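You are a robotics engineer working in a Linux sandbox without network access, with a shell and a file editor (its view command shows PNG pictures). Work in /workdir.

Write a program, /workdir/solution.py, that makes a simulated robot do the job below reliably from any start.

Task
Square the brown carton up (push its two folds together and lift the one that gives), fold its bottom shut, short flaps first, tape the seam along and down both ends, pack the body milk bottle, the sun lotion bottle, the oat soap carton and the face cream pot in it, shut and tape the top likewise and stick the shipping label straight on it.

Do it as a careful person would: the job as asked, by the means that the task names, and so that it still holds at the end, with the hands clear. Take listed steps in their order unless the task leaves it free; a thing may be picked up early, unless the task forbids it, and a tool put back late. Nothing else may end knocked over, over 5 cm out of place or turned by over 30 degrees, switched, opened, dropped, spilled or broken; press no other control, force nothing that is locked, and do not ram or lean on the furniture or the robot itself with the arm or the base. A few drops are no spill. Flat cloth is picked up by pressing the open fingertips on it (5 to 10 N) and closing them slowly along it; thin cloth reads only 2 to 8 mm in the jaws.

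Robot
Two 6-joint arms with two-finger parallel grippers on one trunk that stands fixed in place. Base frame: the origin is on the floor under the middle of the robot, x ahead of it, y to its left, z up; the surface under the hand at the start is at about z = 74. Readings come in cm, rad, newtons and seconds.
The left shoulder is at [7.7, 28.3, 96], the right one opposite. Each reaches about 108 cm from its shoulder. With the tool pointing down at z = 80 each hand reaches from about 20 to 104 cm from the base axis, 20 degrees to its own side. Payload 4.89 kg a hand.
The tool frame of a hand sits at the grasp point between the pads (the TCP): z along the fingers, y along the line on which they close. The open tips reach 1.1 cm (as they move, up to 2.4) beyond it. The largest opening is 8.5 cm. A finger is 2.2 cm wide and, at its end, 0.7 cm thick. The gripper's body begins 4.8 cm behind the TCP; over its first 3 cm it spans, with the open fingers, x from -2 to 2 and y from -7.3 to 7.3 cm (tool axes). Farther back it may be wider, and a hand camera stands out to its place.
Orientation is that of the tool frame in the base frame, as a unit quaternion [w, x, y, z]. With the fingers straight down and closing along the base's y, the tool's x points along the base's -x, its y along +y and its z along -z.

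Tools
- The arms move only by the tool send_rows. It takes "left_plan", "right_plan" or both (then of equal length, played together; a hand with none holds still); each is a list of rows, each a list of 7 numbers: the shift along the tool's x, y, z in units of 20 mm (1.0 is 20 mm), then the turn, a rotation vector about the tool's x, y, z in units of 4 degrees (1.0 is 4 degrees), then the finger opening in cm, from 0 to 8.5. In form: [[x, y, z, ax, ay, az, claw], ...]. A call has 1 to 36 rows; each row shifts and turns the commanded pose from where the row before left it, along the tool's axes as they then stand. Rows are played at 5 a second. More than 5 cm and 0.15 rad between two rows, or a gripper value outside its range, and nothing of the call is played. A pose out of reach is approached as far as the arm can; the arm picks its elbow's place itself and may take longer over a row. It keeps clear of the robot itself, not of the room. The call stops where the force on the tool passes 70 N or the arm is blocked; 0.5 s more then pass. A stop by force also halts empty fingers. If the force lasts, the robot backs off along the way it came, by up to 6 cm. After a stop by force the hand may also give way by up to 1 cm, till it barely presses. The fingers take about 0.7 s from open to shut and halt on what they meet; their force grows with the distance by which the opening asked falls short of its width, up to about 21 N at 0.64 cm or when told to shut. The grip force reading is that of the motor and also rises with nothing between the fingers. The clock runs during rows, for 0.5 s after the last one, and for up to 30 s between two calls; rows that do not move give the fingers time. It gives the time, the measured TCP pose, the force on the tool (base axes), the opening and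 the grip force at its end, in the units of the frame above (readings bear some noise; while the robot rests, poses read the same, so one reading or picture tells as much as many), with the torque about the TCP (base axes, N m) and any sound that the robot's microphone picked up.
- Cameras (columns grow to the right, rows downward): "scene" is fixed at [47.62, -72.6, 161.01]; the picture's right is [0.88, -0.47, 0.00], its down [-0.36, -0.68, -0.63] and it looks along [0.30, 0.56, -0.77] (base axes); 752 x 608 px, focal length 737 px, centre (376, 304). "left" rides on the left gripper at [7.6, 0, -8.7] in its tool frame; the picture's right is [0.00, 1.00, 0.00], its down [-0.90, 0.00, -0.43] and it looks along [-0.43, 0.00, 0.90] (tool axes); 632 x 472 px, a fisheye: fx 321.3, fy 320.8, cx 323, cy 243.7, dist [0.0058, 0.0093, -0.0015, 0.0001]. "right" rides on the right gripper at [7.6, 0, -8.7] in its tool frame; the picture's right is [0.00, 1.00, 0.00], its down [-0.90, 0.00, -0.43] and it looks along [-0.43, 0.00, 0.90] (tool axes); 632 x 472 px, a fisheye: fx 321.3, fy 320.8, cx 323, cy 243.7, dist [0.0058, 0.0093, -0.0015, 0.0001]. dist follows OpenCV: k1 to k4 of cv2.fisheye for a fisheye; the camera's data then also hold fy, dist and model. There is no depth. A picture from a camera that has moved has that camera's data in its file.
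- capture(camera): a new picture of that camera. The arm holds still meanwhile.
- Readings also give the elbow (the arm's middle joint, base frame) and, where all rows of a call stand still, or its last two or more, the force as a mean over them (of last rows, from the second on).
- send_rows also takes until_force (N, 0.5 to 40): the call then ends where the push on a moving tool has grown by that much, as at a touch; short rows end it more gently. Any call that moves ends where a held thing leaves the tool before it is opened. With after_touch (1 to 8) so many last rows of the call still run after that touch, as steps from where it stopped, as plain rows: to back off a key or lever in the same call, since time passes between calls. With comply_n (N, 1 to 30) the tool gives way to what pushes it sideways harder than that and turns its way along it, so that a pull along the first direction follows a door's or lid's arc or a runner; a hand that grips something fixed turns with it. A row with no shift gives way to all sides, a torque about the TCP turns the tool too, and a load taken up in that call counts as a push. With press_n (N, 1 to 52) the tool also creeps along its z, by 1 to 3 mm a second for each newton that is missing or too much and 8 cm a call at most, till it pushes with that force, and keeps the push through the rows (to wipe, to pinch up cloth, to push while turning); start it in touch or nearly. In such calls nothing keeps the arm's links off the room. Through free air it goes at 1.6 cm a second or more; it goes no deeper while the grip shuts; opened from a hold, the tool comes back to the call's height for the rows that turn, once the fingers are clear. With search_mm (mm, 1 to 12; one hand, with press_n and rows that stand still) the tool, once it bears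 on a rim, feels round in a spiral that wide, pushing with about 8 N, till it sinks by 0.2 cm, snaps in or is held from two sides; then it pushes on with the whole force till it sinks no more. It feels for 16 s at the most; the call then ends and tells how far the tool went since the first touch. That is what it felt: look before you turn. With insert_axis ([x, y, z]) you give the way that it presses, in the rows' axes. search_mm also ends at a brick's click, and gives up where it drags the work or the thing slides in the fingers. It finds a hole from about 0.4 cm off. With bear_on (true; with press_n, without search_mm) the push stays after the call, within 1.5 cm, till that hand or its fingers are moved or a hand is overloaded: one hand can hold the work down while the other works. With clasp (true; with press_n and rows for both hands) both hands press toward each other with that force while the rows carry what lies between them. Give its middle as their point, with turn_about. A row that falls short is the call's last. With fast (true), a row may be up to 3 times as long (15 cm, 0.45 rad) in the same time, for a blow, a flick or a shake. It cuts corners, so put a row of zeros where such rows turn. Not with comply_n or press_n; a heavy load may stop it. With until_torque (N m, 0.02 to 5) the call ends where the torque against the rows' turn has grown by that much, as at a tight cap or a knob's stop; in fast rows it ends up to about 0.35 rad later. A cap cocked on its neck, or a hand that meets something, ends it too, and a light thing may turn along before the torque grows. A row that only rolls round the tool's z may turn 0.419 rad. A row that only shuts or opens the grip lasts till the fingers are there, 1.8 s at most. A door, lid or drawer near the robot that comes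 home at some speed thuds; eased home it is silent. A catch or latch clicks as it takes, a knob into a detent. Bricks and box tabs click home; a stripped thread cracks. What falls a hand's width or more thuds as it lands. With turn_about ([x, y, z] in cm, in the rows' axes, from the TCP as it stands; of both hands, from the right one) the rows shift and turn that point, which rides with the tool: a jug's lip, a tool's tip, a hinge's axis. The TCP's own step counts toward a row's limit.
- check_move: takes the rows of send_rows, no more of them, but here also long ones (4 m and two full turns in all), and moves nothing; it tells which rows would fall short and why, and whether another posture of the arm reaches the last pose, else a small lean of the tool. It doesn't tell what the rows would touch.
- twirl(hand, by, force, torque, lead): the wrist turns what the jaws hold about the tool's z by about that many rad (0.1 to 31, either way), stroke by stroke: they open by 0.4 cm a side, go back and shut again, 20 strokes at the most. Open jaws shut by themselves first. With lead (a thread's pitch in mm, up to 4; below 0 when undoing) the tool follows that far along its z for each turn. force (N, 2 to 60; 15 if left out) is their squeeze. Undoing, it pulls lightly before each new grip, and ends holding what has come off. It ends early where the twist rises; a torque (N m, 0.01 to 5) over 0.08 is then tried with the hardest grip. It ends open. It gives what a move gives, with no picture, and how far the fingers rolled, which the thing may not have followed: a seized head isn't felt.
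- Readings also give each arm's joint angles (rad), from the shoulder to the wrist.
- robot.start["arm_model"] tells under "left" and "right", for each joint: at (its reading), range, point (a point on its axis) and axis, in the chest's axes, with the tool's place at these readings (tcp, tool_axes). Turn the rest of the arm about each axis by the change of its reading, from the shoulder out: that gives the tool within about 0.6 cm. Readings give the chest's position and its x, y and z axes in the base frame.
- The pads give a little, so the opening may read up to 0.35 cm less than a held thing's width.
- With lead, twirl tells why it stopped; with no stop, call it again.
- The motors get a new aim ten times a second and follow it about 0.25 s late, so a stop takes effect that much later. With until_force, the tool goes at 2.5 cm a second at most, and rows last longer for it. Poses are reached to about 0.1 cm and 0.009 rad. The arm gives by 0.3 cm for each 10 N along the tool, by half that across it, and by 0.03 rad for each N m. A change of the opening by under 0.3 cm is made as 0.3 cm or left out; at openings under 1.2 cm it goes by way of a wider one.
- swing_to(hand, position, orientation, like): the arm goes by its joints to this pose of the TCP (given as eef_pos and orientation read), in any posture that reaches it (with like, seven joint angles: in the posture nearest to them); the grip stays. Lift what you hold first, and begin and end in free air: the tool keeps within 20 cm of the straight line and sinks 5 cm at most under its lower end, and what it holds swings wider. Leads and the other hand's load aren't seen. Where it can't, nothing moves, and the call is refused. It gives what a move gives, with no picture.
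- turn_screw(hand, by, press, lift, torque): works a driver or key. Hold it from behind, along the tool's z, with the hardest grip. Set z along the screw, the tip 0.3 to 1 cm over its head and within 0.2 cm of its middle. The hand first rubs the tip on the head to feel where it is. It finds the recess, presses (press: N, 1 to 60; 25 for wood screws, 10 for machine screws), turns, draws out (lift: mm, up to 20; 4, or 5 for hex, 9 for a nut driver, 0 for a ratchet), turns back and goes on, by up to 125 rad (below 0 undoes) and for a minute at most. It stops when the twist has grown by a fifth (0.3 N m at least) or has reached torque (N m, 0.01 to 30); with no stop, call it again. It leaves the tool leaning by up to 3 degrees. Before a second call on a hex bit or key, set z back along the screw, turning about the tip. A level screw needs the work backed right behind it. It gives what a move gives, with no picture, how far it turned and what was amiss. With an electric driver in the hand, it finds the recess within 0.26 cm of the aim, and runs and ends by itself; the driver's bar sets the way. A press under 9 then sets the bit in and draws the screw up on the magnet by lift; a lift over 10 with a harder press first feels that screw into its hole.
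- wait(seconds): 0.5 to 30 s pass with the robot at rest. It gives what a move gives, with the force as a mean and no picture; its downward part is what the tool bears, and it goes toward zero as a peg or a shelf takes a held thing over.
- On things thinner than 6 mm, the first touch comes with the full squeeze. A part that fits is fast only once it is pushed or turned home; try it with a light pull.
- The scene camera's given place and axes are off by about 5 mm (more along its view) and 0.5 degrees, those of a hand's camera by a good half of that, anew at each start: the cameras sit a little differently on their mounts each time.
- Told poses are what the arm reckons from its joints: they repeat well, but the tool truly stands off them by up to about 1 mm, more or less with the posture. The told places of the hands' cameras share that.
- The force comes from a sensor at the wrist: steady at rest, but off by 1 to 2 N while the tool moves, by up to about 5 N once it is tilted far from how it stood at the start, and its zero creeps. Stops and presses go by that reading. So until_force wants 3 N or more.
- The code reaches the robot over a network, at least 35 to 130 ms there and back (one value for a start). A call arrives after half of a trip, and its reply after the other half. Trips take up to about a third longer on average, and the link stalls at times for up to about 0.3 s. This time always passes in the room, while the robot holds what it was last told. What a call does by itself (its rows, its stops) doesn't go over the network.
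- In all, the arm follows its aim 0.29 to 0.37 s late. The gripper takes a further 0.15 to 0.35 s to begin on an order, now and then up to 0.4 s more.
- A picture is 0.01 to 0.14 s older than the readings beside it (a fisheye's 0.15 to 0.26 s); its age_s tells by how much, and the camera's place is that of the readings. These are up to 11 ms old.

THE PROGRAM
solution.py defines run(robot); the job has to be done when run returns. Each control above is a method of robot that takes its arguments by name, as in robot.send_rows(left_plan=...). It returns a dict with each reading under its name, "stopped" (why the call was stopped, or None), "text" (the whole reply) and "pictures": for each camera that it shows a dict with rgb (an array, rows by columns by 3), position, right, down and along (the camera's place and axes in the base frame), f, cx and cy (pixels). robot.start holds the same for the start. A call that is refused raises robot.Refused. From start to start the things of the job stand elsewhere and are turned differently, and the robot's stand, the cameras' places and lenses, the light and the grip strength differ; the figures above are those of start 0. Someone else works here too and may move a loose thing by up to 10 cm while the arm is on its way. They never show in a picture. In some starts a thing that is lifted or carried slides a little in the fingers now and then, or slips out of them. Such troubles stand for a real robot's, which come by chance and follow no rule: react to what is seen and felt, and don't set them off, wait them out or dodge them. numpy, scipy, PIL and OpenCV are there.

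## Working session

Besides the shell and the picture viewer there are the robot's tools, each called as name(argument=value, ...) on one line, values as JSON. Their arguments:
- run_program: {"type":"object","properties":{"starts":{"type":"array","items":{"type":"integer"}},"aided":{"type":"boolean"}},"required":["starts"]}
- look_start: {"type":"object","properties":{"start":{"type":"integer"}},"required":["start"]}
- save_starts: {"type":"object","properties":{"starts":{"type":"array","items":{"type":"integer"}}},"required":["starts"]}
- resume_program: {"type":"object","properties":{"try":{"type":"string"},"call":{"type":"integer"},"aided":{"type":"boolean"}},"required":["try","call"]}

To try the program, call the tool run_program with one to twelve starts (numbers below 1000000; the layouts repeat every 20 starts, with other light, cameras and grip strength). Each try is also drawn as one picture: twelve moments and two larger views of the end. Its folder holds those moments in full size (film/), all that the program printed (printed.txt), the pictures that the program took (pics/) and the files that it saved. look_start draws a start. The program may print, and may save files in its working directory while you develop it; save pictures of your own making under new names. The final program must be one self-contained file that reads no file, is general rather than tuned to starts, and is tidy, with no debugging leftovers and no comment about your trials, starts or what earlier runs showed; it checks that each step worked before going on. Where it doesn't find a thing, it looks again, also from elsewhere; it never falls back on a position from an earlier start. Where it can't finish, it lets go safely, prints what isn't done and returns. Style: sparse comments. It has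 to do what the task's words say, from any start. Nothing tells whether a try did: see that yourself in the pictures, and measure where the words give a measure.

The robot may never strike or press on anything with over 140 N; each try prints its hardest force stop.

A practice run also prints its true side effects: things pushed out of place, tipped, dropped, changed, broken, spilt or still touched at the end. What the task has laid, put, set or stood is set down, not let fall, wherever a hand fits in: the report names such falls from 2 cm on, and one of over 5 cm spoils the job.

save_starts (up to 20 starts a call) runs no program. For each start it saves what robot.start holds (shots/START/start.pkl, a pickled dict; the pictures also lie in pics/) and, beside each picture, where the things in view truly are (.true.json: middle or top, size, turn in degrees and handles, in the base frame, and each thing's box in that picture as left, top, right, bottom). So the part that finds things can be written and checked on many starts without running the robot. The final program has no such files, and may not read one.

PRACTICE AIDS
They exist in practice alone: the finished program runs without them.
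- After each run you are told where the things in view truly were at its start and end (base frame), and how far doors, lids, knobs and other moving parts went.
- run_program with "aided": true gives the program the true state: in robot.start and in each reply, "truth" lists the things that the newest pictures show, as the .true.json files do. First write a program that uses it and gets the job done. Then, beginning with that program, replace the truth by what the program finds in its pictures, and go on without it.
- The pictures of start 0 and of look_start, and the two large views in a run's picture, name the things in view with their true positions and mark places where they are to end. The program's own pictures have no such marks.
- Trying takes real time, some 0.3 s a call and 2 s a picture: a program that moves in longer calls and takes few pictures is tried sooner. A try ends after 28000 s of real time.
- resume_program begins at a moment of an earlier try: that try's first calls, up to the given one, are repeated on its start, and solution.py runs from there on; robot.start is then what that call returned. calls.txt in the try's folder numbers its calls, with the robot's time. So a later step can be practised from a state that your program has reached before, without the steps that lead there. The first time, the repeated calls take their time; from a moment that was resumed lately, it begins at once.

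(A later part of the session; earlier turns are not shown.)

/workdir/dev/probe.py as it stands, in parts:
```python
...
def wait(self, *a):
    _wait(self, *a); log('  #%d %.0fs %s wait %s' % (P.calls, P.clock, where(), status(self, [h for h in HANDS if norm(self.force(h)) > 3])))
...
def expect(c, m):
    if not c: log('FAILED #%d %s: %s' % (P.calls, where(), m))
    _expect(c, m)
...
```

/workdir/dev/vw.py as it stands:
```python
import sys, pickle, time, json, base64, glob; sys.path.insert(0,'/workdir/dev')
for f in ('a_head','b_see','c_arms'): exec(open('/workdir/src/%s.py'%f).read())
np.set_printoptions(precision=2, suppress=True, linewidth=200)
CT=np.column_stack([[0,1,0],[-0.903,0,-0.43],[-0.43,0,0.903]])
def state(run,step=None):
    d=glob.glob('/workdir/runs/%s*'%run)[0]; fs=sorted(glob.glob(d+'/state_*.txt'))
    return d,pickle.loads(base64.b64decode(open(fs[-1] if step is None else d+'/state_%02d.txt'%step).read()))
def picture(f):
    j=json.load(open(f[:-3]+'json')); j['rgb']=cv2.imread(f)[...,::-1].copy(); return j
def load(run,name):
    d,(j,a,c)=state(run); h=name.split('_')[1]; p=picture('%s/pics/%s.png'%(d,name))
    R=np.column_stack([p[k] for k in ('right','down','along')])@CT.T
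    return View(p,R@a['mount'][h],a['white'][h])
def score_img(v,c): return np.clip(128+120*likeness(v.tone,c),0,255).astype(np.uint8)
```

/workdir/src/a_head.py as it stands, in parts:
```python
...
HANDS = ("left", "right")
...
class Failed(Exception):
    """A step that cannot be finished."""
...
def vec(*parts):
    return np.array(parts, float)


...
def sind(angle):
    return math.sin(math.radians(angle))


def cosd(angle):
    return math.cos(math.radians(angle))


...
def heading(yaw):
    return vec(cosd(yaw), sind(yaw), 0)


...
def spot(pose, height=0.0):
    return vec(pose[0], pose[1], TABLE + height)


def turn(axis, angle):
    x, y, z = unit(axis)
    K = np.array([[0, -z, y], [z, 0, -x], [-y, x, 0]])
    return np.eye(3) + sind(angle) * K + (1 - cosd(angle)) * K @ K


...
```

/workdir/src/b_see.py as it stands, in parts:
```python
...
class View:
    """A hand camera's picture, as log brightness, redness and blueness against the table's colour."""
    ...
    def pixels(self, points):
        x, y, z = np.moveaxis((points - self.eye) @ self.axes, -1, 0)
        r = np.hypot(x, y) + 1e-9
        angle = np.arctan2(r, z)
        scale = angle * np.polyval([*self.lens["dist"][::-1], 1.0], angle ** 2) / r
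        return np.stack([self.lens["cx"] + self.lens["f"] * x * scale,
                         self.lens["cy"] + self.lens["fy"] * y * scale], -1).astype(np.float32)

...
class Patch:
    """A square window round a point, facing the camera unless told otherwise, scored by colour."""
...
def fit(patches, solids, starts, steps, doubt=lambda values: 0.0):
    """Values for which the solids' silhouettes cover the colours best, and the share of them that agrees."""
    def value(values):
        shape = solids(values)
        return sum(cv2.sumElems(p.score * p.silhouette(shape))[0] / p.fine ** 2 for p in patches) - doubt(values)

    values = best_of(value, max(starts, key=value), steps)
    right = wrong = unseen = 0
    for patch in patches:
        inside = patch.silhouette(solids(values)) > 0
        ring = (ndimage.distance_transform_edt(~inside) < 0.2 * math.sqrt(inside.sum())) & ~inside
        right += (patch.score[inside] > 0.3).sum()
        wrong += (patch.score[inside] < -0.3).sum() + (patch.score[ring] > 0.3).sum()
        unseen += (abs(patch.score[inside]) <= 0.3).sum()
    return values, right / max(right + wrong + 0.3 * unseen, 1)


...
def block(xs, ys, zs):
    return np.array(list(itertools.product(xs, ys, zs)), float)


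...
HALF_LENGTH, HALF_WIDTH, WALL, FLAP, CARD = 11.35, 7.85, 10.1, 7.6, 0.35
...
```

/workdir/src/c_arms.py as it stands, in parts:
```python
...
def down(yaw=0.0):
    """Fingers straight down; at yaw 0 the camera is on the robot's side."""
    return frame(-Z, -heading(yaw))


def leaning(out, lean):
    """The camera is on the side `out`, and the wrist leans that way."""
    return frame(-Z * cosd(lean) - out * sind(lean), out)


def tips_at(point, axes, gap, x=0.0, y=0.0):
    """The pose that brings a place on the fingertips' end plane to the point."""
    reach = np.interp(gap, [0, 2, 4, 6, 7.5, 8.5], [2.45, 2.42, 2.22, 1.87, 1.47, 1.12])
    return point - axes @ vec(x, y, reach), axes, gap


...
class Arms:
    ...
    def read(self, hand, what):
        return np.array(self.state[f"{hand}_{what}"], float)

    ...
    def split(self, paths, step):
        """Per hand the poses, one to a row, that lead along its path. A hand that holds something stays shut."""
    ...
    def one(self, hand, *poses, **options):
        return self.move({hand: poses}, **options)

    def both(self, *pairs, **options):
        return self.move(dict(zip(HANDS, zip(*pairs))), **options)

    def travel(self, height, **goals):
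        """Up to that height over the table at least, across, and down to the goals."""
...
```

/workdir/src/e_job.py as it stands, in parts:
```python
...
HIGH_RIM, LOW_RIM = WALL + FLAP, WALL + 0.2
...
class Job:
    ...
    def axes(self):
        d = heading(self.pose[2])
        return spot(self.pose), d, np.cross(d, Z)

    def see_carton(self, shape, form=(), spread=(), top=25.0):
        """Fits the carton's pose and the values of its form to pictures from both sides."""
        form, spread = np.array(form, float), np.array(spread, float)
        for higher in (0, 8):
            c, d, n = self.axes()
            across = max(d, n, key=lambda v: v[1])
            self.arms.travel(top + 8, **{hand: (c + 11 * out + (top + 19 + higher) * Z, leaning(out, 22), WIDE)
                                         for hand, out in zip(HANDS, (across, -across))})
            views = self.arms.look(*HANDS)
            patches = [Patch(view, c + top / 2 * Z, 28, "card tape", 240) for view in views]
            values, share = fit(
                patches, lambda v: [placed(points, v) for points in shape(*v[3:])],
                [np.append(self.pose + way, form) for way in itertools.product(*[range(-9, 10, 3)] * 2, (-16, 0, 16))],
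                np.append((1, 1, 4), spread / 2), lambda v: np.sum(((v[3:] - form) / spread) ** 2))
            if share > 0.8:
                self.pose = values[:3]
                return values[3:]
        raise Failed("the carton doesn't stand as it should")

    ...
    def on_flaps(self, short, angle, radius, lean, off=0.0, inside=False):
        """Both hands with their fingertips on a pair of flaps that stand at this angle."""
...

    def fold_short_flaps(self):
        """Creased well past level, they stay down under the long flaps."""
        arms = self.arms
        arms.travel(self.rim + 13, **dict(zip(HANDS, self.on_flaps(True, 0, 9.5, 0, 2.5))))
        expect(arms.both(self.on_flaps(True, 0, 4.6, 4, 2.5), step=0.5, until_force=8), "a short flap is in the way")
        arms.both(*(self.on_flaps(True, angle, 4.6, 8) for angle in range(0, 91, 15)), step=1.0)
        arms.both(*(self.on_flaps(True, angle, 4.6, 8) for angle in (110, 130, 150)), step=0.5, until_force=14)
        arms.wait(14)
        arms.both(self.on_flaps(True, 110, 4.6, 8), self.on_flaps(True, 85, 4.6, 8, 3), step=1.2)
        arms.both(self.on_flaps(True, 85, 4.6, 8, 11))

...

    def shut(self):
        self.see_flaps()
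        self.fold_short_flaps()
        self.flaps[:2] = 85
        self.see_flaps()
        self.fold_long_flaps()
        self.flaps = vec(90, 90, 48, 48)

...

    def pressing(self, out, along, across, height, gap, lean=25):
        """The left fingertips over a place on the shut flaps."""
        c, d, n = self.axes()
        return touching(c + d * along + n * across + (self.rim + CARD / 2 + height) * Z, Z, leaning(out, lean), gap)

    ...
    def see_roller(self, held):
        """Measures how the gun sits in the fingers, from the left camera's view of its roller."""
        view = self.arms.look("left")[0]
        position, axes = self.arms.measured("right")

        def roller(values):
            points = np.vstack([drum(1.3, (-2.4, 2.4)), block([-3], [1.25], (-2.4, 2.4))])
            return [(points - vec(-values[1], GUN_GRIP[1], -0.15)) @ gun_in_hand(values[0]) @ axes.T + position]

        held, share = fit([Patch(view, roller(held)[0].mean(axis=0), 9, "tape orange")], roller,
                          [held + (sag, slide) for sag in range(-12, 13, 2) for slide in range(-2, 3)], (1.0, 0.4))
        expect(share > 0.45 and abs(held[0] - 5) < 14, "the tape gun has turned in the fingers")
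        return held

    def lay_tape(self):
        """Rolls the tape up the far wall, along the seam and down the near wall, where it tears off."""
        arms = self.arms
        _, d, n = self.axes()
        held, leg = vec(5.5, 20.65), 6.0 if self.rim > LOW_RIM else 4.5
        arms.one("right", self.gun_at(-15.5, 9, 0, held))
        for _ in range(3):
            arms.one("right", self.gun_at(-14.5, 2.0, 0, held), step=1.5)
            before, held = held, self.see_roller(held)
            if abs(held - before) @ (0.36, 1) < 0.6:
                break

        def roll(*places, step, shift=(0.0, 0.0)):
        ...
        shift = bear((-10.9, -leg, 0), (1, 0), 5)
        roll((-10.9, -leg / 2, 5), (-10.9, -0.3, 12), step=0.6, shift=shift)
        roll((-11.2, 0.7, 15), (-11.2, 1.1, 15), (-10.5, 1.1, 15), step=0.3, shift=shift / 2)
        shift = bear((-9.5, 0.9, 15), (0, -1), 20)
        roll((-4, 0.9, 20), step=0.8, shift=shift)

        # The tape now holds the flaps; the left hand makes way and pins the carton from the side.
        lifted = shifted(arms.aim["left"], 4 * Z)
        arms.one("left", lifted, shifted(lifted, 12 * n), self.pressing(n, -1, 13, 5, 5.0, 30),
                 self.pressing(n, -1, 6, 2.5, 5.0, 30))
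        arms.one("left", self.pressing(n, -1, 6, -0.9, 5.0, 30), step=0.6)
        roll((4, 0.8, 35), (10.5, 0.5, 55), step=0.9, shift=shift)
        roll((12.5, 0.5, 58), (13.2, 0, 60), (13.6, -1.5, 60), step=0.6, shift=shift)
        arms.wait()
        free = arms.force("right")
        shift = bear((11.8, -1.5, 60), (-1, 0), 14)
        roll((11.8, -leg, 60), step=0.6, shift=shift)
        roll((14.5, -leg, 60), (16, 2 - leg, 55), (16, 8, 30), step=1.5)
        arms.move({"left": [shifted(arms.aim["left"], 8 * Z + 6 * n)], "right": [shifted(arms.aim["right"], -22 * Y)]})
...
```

View /workdir/view/a.png

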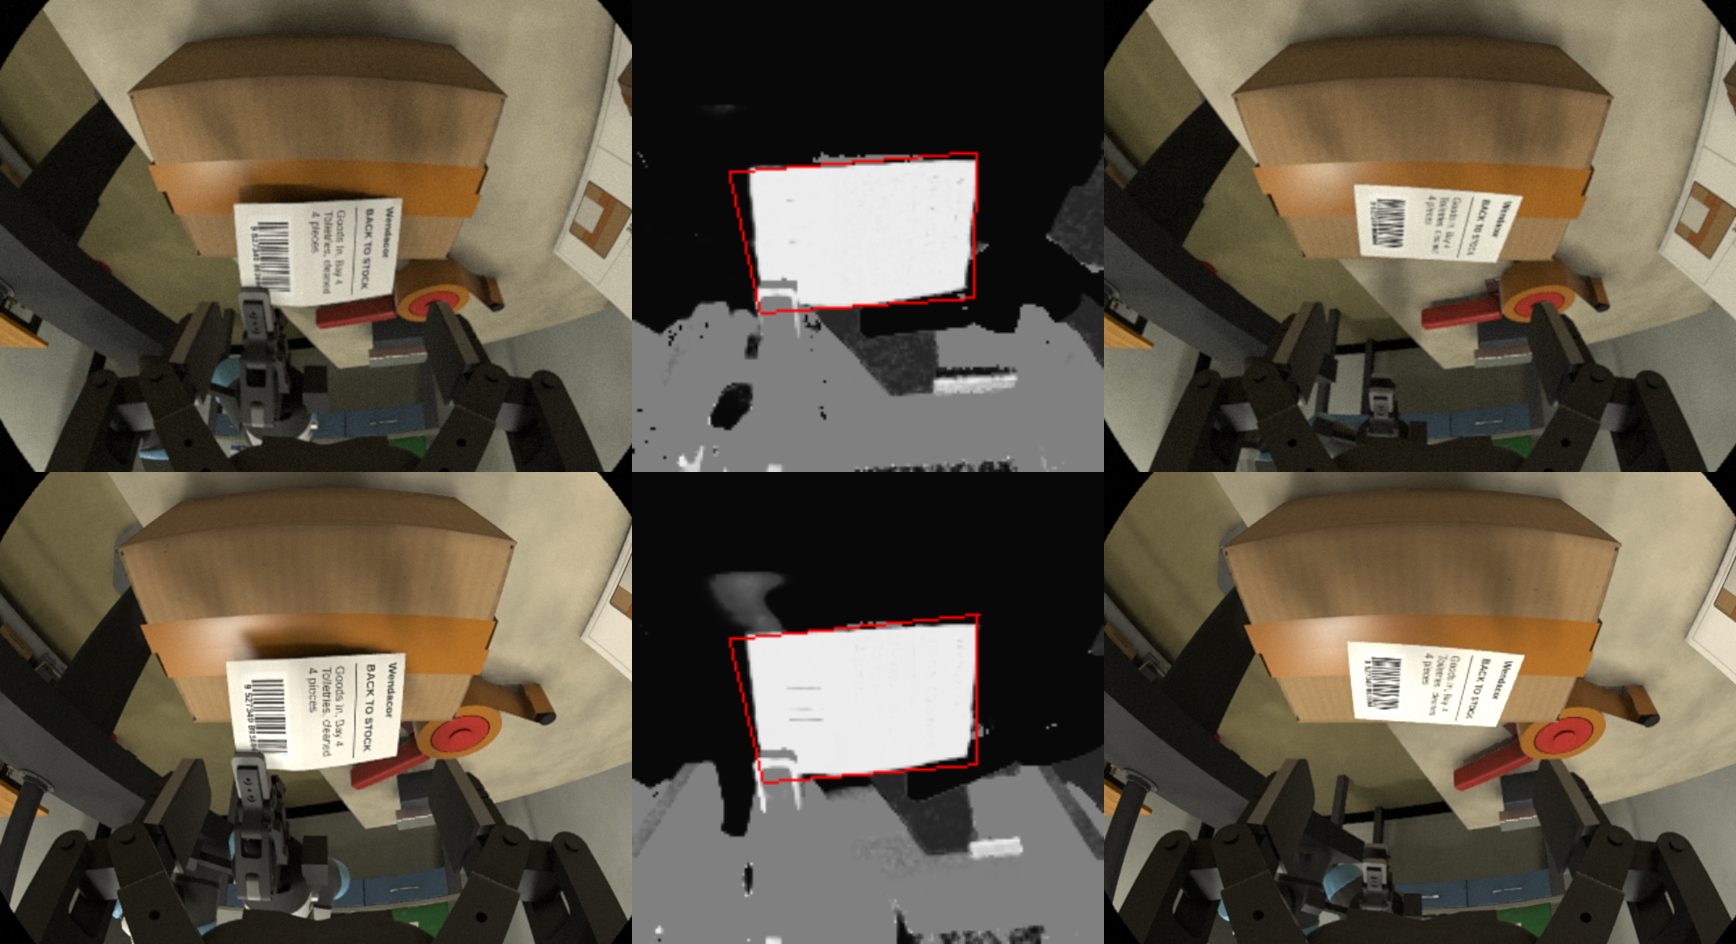

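```bash
cd /workdir; python3 - <<'E'
exec(open('/workdir/dev/vw.py').read())
import glob
out=[]
for run,name in (('037_start9',None),):
    d=glob.glob('runs/%s'%run)[0]; f=sorted(glob.glob(d+'/pics/*_right.png'))[-1]; p=picture(f)
    v=View(p); Rb=turn(Y,25)
    g=np.dstack(np.meshgrid(np.linspace(25,-25,1000),np.linspace(36,0,720)))
    pts=vec(41.5+46,0,74)+g[...,:1]*Y+g[...,1:]*(Rb@Z)
    out.append(cv2.remap(p['rgb'],v.pixels(pts),None,cv2.INTER_CUBIC)[...,::-1])
cv2.imwrite('view/b.png',np.vstack(out))
a=cv2.imread('runs/035_start8/pics/255_left.png'); b=cv2.imread('shots/8/pics/000_scene.png')
cv2.imwrite('view/a.png',np.hstack([cv2.resize(a[80:330,520:632],None,fx=3,fy=3,interpolation=cv2.INTER_CUBIC),cv2.resize(b[0:375,470:752],None,fx=2,fy=2,interpolation=cv2.INTER_CUBIC)]))
E
```

```text
(no output)
```

View /workdir/view/a.png

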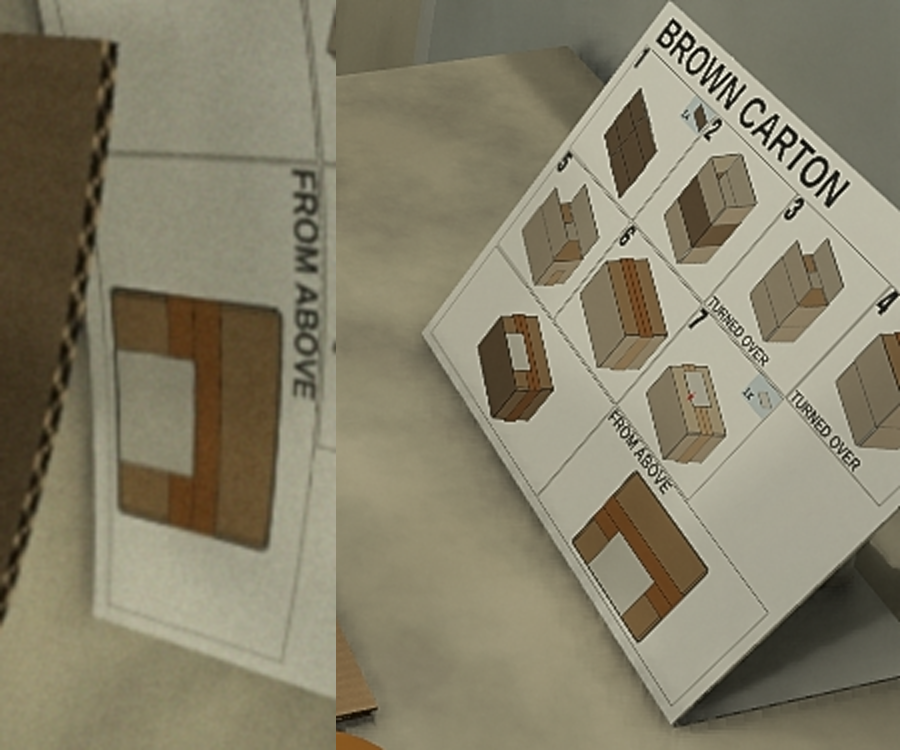

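```bash
cd /workdir; python3 - <<'E'
import cv2,glob,numpy as np
d='runs/037_start9/'
r=lambda f,w:cv2.resize(cv2.imread(d+f),(w,320))
L=sorted(glob.glob(d+'pics/*_left.png')); print([l[-12:-9] for l in L])
import json
R=[l for l in L if abs(json.load(open(l[:-3]+'json'))['along'][2])<0.99 and json.load(open(l[:-3]+'json'))['position'][0]<46 and json.load(open(l[:-3]+'json'))['position'][2]<100]; print(R)
z=lambda f:cv2.resize(cv2.imread(f)[352:472,263:383],(320,320),interpolation=cv2.INTER_CUBIC)
cv2.imwrite('view/a.png',np.vstack([np.hstack([r('fit_115.png',320),r('fit_329.png',320),z(R[0]),z(R[-2])]),np.hstack([r('fit_038.png',640),r('fit_291.png',640)])]))
E
```

```text
['000', '003', '008', '030', '034', '048', '062', '066', '081', '096', '110', '124', '144', '147', '183', '188', '192', '204', '216', '226', '230', '234', '237', '252', '255', '259', '262', '276', '279', '289', '292', '306', '309', '313', '316', '330', '333', '346', '357', '375', '378', '414', '418', '423', '435', '458', '461']
['runs/037_start9/pics/144_left.png', 'runs/037_start9/pics/147_left.png', 'runs/037_start9/pics/375_left.png', 'runs/037_start9/pics/378_left.png']
```

View /workdir/view/a.png

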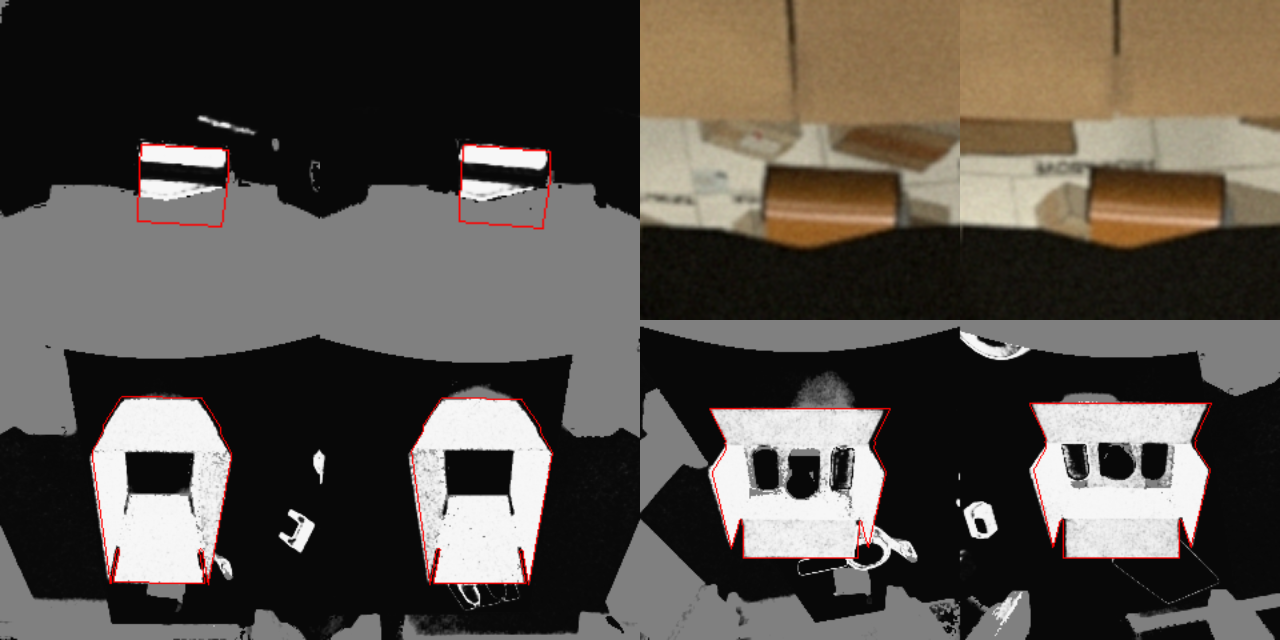

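```bash
cd /workdir; python3 - <<'E'
s=open('src/e_job.py').read()
s=s.replace('''            values, share = fit(
                patches, lambda v''','''            for patch in patches:
                patch.score[ndimage.binary_fill_holes(patch.score > 0.3)] = 1
            values, share = fit(
                patches, lambda v''')
s=s.replace("share > 0.45 and abs(held[0] - 5) < 14","share > 0.35 and abs(held[0] - 7) < 14").replace("held, leg = vec(5.5, 20.65)","held, leg = vec(8.0, 20.3)")
s=s.replace("def pressing(self, out, along, across, height, gap, lean=25):","def pressing(self, out, along, across, height, gap, lean=28):")
s=s.replace("5.0, 30),\n","5.0),\n").replace("2.5, 5.0, 30))","2.5, 5.0))").replace("-0.9, 5.0, 30)","-0.9, 5.0)")
old=s[s.index("    def fold_short_flaps(self):"):s.index("    def shut(self):")]
new='''    def fold_in_turn(self, short, path, lean):
        """The left hand braces the wall while the right folds its flap; then the right holds the carton down."""
        arms = self.arms
        brace = self.on_flaps(short, 0, -1.0, lean)[0]
        arms.both((self.on_flaps(short, 0, -1.0, lean, 1.5)[0], arms.aim["right"]), (brace, arms.aim["right"]), step=1.0)
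        return (arms.one("right", *(poses[1] for poses in path), step=0.5, until_force=20)
                and arms.one("left", self.on_flaps(short, 0, -0.5, lean, 0.8)[0], self.on_flaps(short, 0, 3, lean, 0.8)[0],
                             *(poses[0] for poses in path), step=0.5, until_force=20))

    def fold_short_flaps(self):
        """Creased well past level, they stay down under the long flaps."""
        arms = self.arms

        def at(angle, off=0.0):
            return self.on_flaps(True, angle, 4.6, 8, off)

        arms.travel(self.rim + 13, **dict(zip(HANDS, self.on_flaps(True, 0, 9.5, 0, 2.5))))
        expect(arms.both(self.on_flaps(True, 0, 4.6, 4, 2.5), step=0.5, until_force=8), "a short flap is in the way")
        expect(self.fold_in_turn(True, [at(angle) for angle in range(0, 91, 15)], 14), "a short flap doesn't fold")
        arms.both(at(110), at(130), at(153 if self.rim > LOW_RIM else 150), step=0.5, until_force=14)
        arms.wait(16)
        arms.both(at(110), at(85, 3), step=1.2)
        arms.both(at(85, 11))

    def fold_long_flaps(self):
        """The fingers keep their height at first: rising, they would lift the carton by its flaps."""
        arms = self.arms
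        c, _, n = self.axes()

        def outside(distance, height, lean):
            return [tips_at(c + out * distance + (self.rim + height) * Z, leaning(out, lean), 5.0, x=-1.1)
                    for out in (n, -n)]

        clear = HALF_WIDTH + 2 + FLAP * sind(max(0, -self.flaps[2:].min()))
        arms.travel(self.rim + 13, **dict(zip(HANDS, outside(clear, 9, 10))))
        arms.both(outside(clear, 1.6, 10), step=1.2)
        arms.both(outside(min(clear, 11.5), 2.4, 10), outside(8.4, 2.8, 20), step=0.7)
        path = [self.on_flaps(False, angle, radius, 28) for angle, radius in
                ((15, 3.2), (35, 3.7), (50, 4.5), (65, 5), (80, 5), (90, 5))]
        if not self.fold_in_turn(False, path, 28):
            arms.both(outside(clear, 4, 10), step=1.0)
            raise Failed("the long flaps catch on the short ones")
        arms.both(self.on_flaps(False, 96, 5, 28), step=0.5)
        arms.wait(8)
        arms.both(*path[4:1:-1], self.on_flaps(False, 30, 5, 28, 3), step=1.2)

'''
s=s.replace(old,new)
open('src/e_job.py','w').write(s)
E
python3 - <<'E'
exec(open('/workdir/dev/vw.py').read())
import glob
V=[]
for run,pose in (('037_start9',(60.93,0.74,160.74)),('037_start3',(59.17,10.45,159.48))):
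    f=sorted(glob.glob('runs/%s/pics/*_left.png'%run))[-3]; V.append((load(run,f.split('/')[-1][:-4]),vec(*pose)))
for hang in (28,32,36,40):
  for droop in (0,0.006,0.010,0.014):
    out=[]
    for v,pose in V:
        c=spot(pose); d=heading(pose[2]); n=np.cross(d,Z); top=10.475
        aim=c-3.4*n+top*Z; pinch=aim+4.7*d+(3.8-5.8*cosd(20))*n
        def hanging(values):
            P=block(np.linspace(-10.4,1,5),(-2.0,5.8),[0]); P[:,2]=-droop*P[:,0]**2
            o=P@turn(Z,values[2]).T+vec(*values[:2],0)
            return [pinch+4.5*Z+o@np.array([d,n*cosd(hang)-Z*sind(hang),Z*cosd(hang)+n*sind(hang)])]
        val,sh=fit([Patch(v,aim+3*Z,12,"white")],hanging,list(itertools.product((-1,0,1),(-1,0,1),range(-20,21,5))),(0.4,0.4,3)); out.append('%s %.3f'%(val,sh))
    print(hang,droop,*out)
E
```

```text
28 0 [ 0.35  0.01 -4.3 ] 0.877 [ 0.17  0.17 -5.48] 0.872
28 0.006 [ 0.31 -0.02 -2.49] 0.896 [ 0.37  0.29 -1.9 ] 0.899
28 0.01 [ 0.28 -0.01 -1.29] 0.910 [ 0.28  0.29 -1.49] 0.909
28 0.014 [ 0.21  0.03 -0.52] 0.920 [ 0.14  0.3  -0.81] 0.921
32 0 [ 0.24 -0.03 -5.06] 0.873 [ 0.16  0.18 -4.47] 0.875
32 0.006 [ 0.3  -0.08 -2.26] 0.892 [ 0.26  0.24 -2.06] 0.897
32 0.01 [ 0.2  -0.08 -1.64] 0.903 [ 0.19  0.24 -1.7 ] 0.908
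32 0.014 [ 0.2   0.02 -0.36] 0.914 [-0.04  0.23 -3.62] 0.912
36 0 [ 0.24 -0.04 -3.99] 0.872 [ 0.15  0.19 -3.72] 0.877
36 0.006 [ 0.21 -0.1  -2.44] 0.888 [ 0.23  0.22 -1.86] 0.898
36 0.01 [ 0.11 -0.08 -1.68] 0.899 [ 0.05  0.22 -1.93] 0.907
36 0.014 [ 0.15  0.13 -0.24] 0.908 [-0.07  0.26 -3.06] 0.917
40 0 [ 0.23  0.03 -3.13] 0.871 [ 0.09  0.19 -3.93] 0.877
40 0.006 [ 0.07  0.06 -3.19] 0.887 [ 0.1   0.21 -2.37] 0.900
40 0.01 [ 0.17 -0.06 -1.79] 0.899 [ 0.04  0.2  -2.33] 0.909
40 0.014 [ 0.08 -0.02 -1.39] 0.909 [-0.06  0.23 -3.13] 0.916
```

```bash
cd /workdir; wc -l src/*.py; cat src/a_head.py src/b_see.py
```

```text
   86 src/a_head.py
  219 src/b_see.py
  169 src/c_arms.py
   60 src/d_plan.py
  610 src/e_job.py
 1144 total
"""Sets up a flat carton, tapes its bottom, packs it, tapes its top and labels it.

Lengths are in cm and angles in degrees. A pose on the table is (x, y, yaw).
"""
import collections
import contextlib
import functools
import itertools
import math
import re

import cv2
import numpy as np
from scipy import ndimage, optimize, sparse
from scipy.sparse import csgraph
from scipy.spatial.transform import Rotation

X, Y, Z = np.eye(3)
HANDS = ("left", "right")
TABLE = 74.0
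WIDE = 8.5


class Failed(Exception):
    """A step that cannot be finished."""


def expect(condition, complaint):
    if not condition:
        raise Failed(complaint)


def vec(*parts):
    return np.array(parts, float)


def norm(v):
    return float(np.linalg.norm(v))


def unit(v):
    return np.asarray(v, float) / norm(v)


def sind(angle):
    return math.sin(math.radians(angle))


def cosd(angle):
    return math.cos(math.radians(angle))


def wrap(angle, period=360.0):
    return (angle + period / 2) % period - period / 2


def heading(yaw):
    return vec(cosd(yaw), sind(yaw), 0)


def bearing(v):
    return math.degrees(math.atan2(v[1], v[0]))


def spot(pose, height=0.0):
    return vec(pose[0], pose[1], TABLE + height)


def turn(axis, angle):
    x, y, z = unit(axis)
    K = np.array([[0, -z, y], [z, 0, -x], [-y, x, 0]])
    return np.eye(3) + sind(angle) * K + (1 - cosd(angle)) * K @ K


def placed(points, pose):
    """Points of a thing, measured from its spot on the table, in the base frame."""
    return np.asarray(points, float) @ turn(Z, pose[2]).T + spot(pose)




def frame(z, x):
    """Tool axes with the fingers along z and the camera's side toward x."""
    z = unit(z)
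    y = unit(np.cross(z, x))
    return np.column_stack([np.cross(y, z), y, z])


# ---- Seeing: silhouettes of known shapes are fitted to the colours in the hand cameras' pictures.

COLOURS = {
    "table": [(0.0, 0.0), (0.02, -0.17)],
    "white": [(-0.04, 0.11), (-0.025, 0.07)],
    "card": [(0.16, -0.19), (0.25, -0.35)],
    "tape": [(0.39, -0.75)],
    "yellow": [(0.11, -0.65), (0.14, -0.95)],
    "green": [(-0.23, -0.2)],
    "blue": [(-0.4, 0.59)],
    "orange": [(0.47, -0.52), (0.42, -0.25)],
    "red": [(0.9, 0.0)],
}


def likeness(tone, names):
    """From 1 where the colour is one of the named to -1 where it is another; 0 where it is too dark to tell."""
    def distance(named):
        return np.min([np.hypot(tone[..., 1] - a, 0.6 * (tone[..., 2] - b)) for name, shades in COLOURS.items()
                       for a, b in shades if (name in names.split()) == named], axis=0)

    light, red, blue = np.moveaxis(tone, -1, 0)
    dark = np.clip((-0.75 + 0.35 * (blue > 0.05) - light) * 5, 0, 1) * (abs(red + 0.06) < 0.18) + (light < -2.0)
    return (np.tanh((distance(False) - distance(True)) * 20) * (1 - np.minimum(dark, 1))).astype(np.float32)


class View:
    """A hand camera's picture, as log brightness, redness and blueness against the table's colour."""

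    def __init__(self, picture, shift=0.0, white=None):
        self.lens = picture
        self.eye = np.array(picture["position"], float) + shift
        self.axes = np.column_stack([picture[k] for k in ("right", "down", "along")])
        r, g, b = np.log(cv2.GaussianBlur(picture["rgb"].astype(np.float32), (0, 0), 0.7) + 2).transpose(2, 0, 1)
        tone = np.dstack([g, r - g, b - g])
        if white is None:
            pale = tone[(g > np.percentile(g, 60)) & (abs(r - g - 0.07) < 0.2) & (abs(b - g + 0.22) < 0.25)]
            white = np.median(pale, axis=0)
            for _ in range(6):
                white = np.median(pale[np.abs(pale - white)[:, 1:].max(axis=1) < 0.05], axis=0)
        self.white = white
        self.tone = tone - white

    def pixels(self, points):
        x, y, z = np.moveaxis((points - self.eye) @ self.axes, -1, 0)
        r = np.hypot(x, y) + 1e-9
        angle = np.arctan2(r, z)
        scale = angle * np.polyval([*self.lens["dist"][::-1], 1.0], angle ** 2) / r
        return np.stack([self.lens["cx"] + self.lens["f"] * x * scale,
                         self.lens["cy"] + self.lens["fy"] * y * scale], -1).astype(np.float32)

    def at(self, points):
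        """Colours at a grid of points in space; black outside the picture."""
        return cv2.remap(self.tone, self.pixels(points), None, cv2.INTER_LINEAR, borderValue=(-4, 0, 0))


class Patch:
    """A square window round a point, facing the camera unless told otherwise, scored by colour."""

    def __init__(self, view, centre, half, colours, cells=180, facing=None):
        self.eye, self.centre, self.half, self.fine = view.eye, centre, half, cells / (2 * half)
        self.axes = frame(centre - view.eye if facing is None else -facing, view.axes[:, 0])
        steps = np.arange(cells) / self.fine - half
        self.grid = centre + np.dstack(np.meshgrid(steps, steps)) @ self.axes[:, :2].T
        self.score = likeness(view.at(self.grid), colours)

    def silhouette(self, solids):
        mask = np.zeros(self.score.shape, np.uint8)
        middle = (self.centre - self.eye) @ self.axes
        for points in solids:
            rays = (points - self.eye) @ self.axes
            flat = rays[:, :2] * middle[2] / np.maximum(rays[:, 2:], 1.0) - middle[:2] + self.half
            cv2.fillConvexPoly(mask, cv2.convexHull((flat * self.fine * 16).round().astype(np.int32)), 1, shift=4)
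        return mask

    def blobs(self, size):
        """Middles of the matching blobs of about that width, the best first."""
        found = np.maximum(self.score, 0)
        near, round_it = (cv2.GaussianBlur(found, (0, 0), size * self.fine * k) for k in (0.3, 0.8))
        standing_out = near - 0.8 * round_it
        peaks = (standing_out == ndimage.maximum_filter(standing_out, int(size * self.fine))) & (standing_out > 0.1)
        return self.grid[peaks][np.argsort(-standing_out[peaks])]


def best_of(value, start, steps):
    """The nearest maximum of a function."""
    x = np.array(start, float)
    for scale in (1.0, 0.4):
        x = optimize.minimize(lambda p: -value(p), x, method="Nelder-Mead", options=dict(
            initial_simplex=np.vstack([x, x + np.diag(steps) * scale]), xatol=0.02, fatol=1e9, maxfev=70 * len(x))).x
    return x


def fit(patches, solids, starts, steps, doubt=lambda values: 0.0):
    """Values for which the solids' silhouettes cover the colours best, and the share of them that agrees."""
    def value(values):
        shape = solids(values)
        return sum(cv2.sumElems(p.score * p.silhouette(shape))[0] / p.fine ** 2 for p in patches) - doubt(values)

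    values = best_of(value, max(starts, key=value), steps)
    right = wrong = unseen = 0
    for patch in patches:
        inside = patch.silhouette(solids(values)) > 0
        ring = (ndimage.distance_transform_edt(~inside) < 0.2 * math.sqrt(inside.sum())) & ~inside
        right += (patch.score[inside] > 0.3).sum()
        wrong += (patch.score[inside] < -0.3).sum() + (patch.score[ring] > 0.3).sum()
        unseen += (abs(patch.score[inside]) <= 0.3).sum()
    return values, right / max(right + wrong + 0.3 * unseen, 1)


def mount_error(view, position, axes):
    """How far a hand camera sits from its told place (tool axes), by the outline of the open fingertips."""
    outline = [((1.1, 4.9, 1.12), (1.1, 4.3, 1.12), Z), ((1.0, 4.25, 1.12), (-1.0, 4.25, 1.12), -Y),
               ((-1.1, 4.25, 1.0), (-1.1, 4.25, -1.5), -Y)]
    sides = [np.vstack([(np.linspace(a, b, 12) + out * gap) * (1, s, 1) for a, b, out in outline for s in (1, -1)])
             for gap in (0.08, -0.08)]

    def contrast(shifts):
        outer, inner = (view.at((side - shifts[:, None]) @ axes.T + position)[..., 0] for side in sides)
        return np.tanh(outer - inner).sum(axis=1)

    tried = np.array(list(itertools.product(np.linspace(-0.8, 0.8, 21), repeat=3)))
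    return best_of(lambda shift: contrast(shift[None])[0], tried[contrast(tried).argmax()], [0.06] * 3) - 0.24 * Z


def block(xs, ys, zs):
    return np.array(list(itertools.product(xs, ys, zs)), float)


def drum(radius, zs, x=0.0, y=0.0):
    return np.array([(x + radius * cosd(a), y + radius * sind(a), z) for a in range(0, 360, 15) for z in zs])


def sheet(xs, ys, z):
    """A grid of points on a level rectangle."""
    return block(np.linspace(*xs, 12), np.linspace(*ys, 12), [z]).reshape(12, 12, 3)


# The dark marks tell a thing's two ends apart. A bottle's pose is that of its body, the gun's that of its hub.
Thing = collections.namedtuple("Thing", "looks solids width marks", defaults=[None])
BOTTLE = np.vstack([block((-4.3, 4.3), (-2.3, 2.3), (1.3, 2.1)), block((-4.5, 4.5), (-1.4, 1.4), (0.4, 3.0))])
CAP = sheet((5.0, 6.2), (-0.6, 0.6), 2.2)
SLOTS = np.vstack([sheet((-4.0, -3.0), (6 * side, 12 * side), 0.8) for side in (1, -1)])
THINGS = {
    "flat carton": Thing(["card"], [block((-18.5, 18.5), (-12.65, 12.65), (0, 0.8))], 25.3, SLOTS),
    "tray": Thing(["yellow green blue orange white"], [block((-14.5, 14.5), (-9.5, 9.5), (0, 1.8))], 19),
    "tape gun": Thing(["red"], [drum(3.7, [5.4]), block((-18.75, -6.3), (-3.55, -1.35), (1.3, 4.5))], 7.4),
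    "label": Thing(["white"], [block((-5.7, 5.7), (-3.8, 3.8), [7.5])], 7.6, sheet((-4.6, -2.6), (-2, 2), 7.5)),
    "body milk bottle": Thing(["white table", "white"], [BOTTLE], 4.6, CAP),
    "sun lotion bottle": Thing(["orange tape red"], [BOTTLE], 4.6, CAP),
    "oat soap carton": Thing(["green"], [block((-4, 4), (-2.75, 2.75), (0.4, 3.4))], 5.5),
    "face cream pot": Thing(["blue"], [drum(2.7, (3.2, 4.4))], 5.4),
}


def locate(views, name, centre, half, depth=math.inf):
    """Pose of a thing that lies round the centre, or None. Depth narrows the search along x."""
    thing = THINGS[name]
    height, reach = thing.solids[0][:, 2].max(), np.hypot(*np.vstack(thing.solids)[:, :2].T).max()
    best, best_share = None, 0.55
    for view, colours in itertools.product(views, thing.looks):
        seeds = Patch(view, spot(centre, height), half, colours, facing=Z).blobs(thing.width)
        for seed in seeds[abs(seeds[:, 0] - centre[0]) < depth][:4]:
            pose, share = fit([Patch(v, seed, 1.3 * reach + 2, colours) for v in views],
                              lambda pose: [placed(points, pose) for points in thing.solids],
                              [(seed[0], seed[1], yaw) for yaw in range(-180, 180, 10)],
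                              (thing.width / 8, thing.width / 8, 6))
            if share > best_share:
                best, best_share = pose, share
    if best is not None and thing.marks is not None:
        best = min((best, best + 180 * Z),
                   key=lambda pose: max(view.at(placed(thing.marks, pose))[..., 0].mean() for view in views))
    globals()["SHARE"] = best_share  # DEV
    return None if best is None else vec(best[0], best[1], wrap(best[2]))


def table_edge(views):
    """How far ahead the table begins."""
    xs = np.arange(30.0, 70.0, 0.25)
    steps = 0.0
    for view in views:
        tone = view.at(block(xs, np.arange(-20.0, 21.0), [TABLE]).reshape(len(xs), -1, 3))
        floor = (abs(tone[..., 1] - 0.02) < 0.07) & (tone[..., 2] < -0.09) & (tone[..., 0] > -2.0)
        table = (abs(tone[..., 1]) < 0.07) & (tone[..., 2] > -0.09) & (tone[..., 0] > -0.7)
        steps = steps + np.cumsum((floor * 1.0 - table).mean(axis=1))
    return float(xs[np.argmax(steps)])


# The carton's own axes are x along its seam and z up. Its flaps' angles count from upright, inward.
HALF_LENGTH, HALF_WIDTH, WALL, FLAP, CARD = 11.35, 7.85, 10.1, 7.6, 0.35
GUN_ROLL = (-10.55, 5.9)


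def tube(shear):
    """The squared carton as it lies on its side."""
    height = 2 * CARD + math.sqrt(max(15 ** 2 - shear ** 2, 0))
    foot = block((-HALF_LENGTH, HALF_LENGTH), (-FLAP - WALL / 2, FLAP + WALL / 2), [0])
    return [np.vstack([foot - X * shear / 2, foot + vec(shear / 2, 0, height)])]


def on_end():
    return [block((-WALL / 2 - 0.2, WALL / 2 + FLAP), (-HALF_WIDTH, HALF_WIDTH), (0, 2 * HALF_LENGTH))]


def standing(rim, *angles):
    solids = [block((-HALF_LENGTH, HALF_LENGTH), (-HALF_WIDTH, HALF_WIDTH), (0, rim))]
    flaps = [(out, HALF_LENGTH, 7.1, rim - 0.3) for out in (X, -X)] + [(out, HALF_WIDTH, 11, rim) for out in (Y, -Y)]
    for (out, half, width, height), angle in zip(flaps, angles):
        hinge, along = out * (half - CARD / 2) + Z * height, (X + Y - abs(out)) * width
        tip = hinge + FLAP * (Z * cosd(angle) - out * sind(angle))
        solids.append(np.array([hinge + along, hinge - along, tip + along, tip - along]))
    return solids


def share_of(views, points, colours):
    """How much of a grid of points has these colours, in the view that shows most of it."""
    return max(float((likeness(view.at(points), colours) > 0.3).mean()) for view in views)
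```

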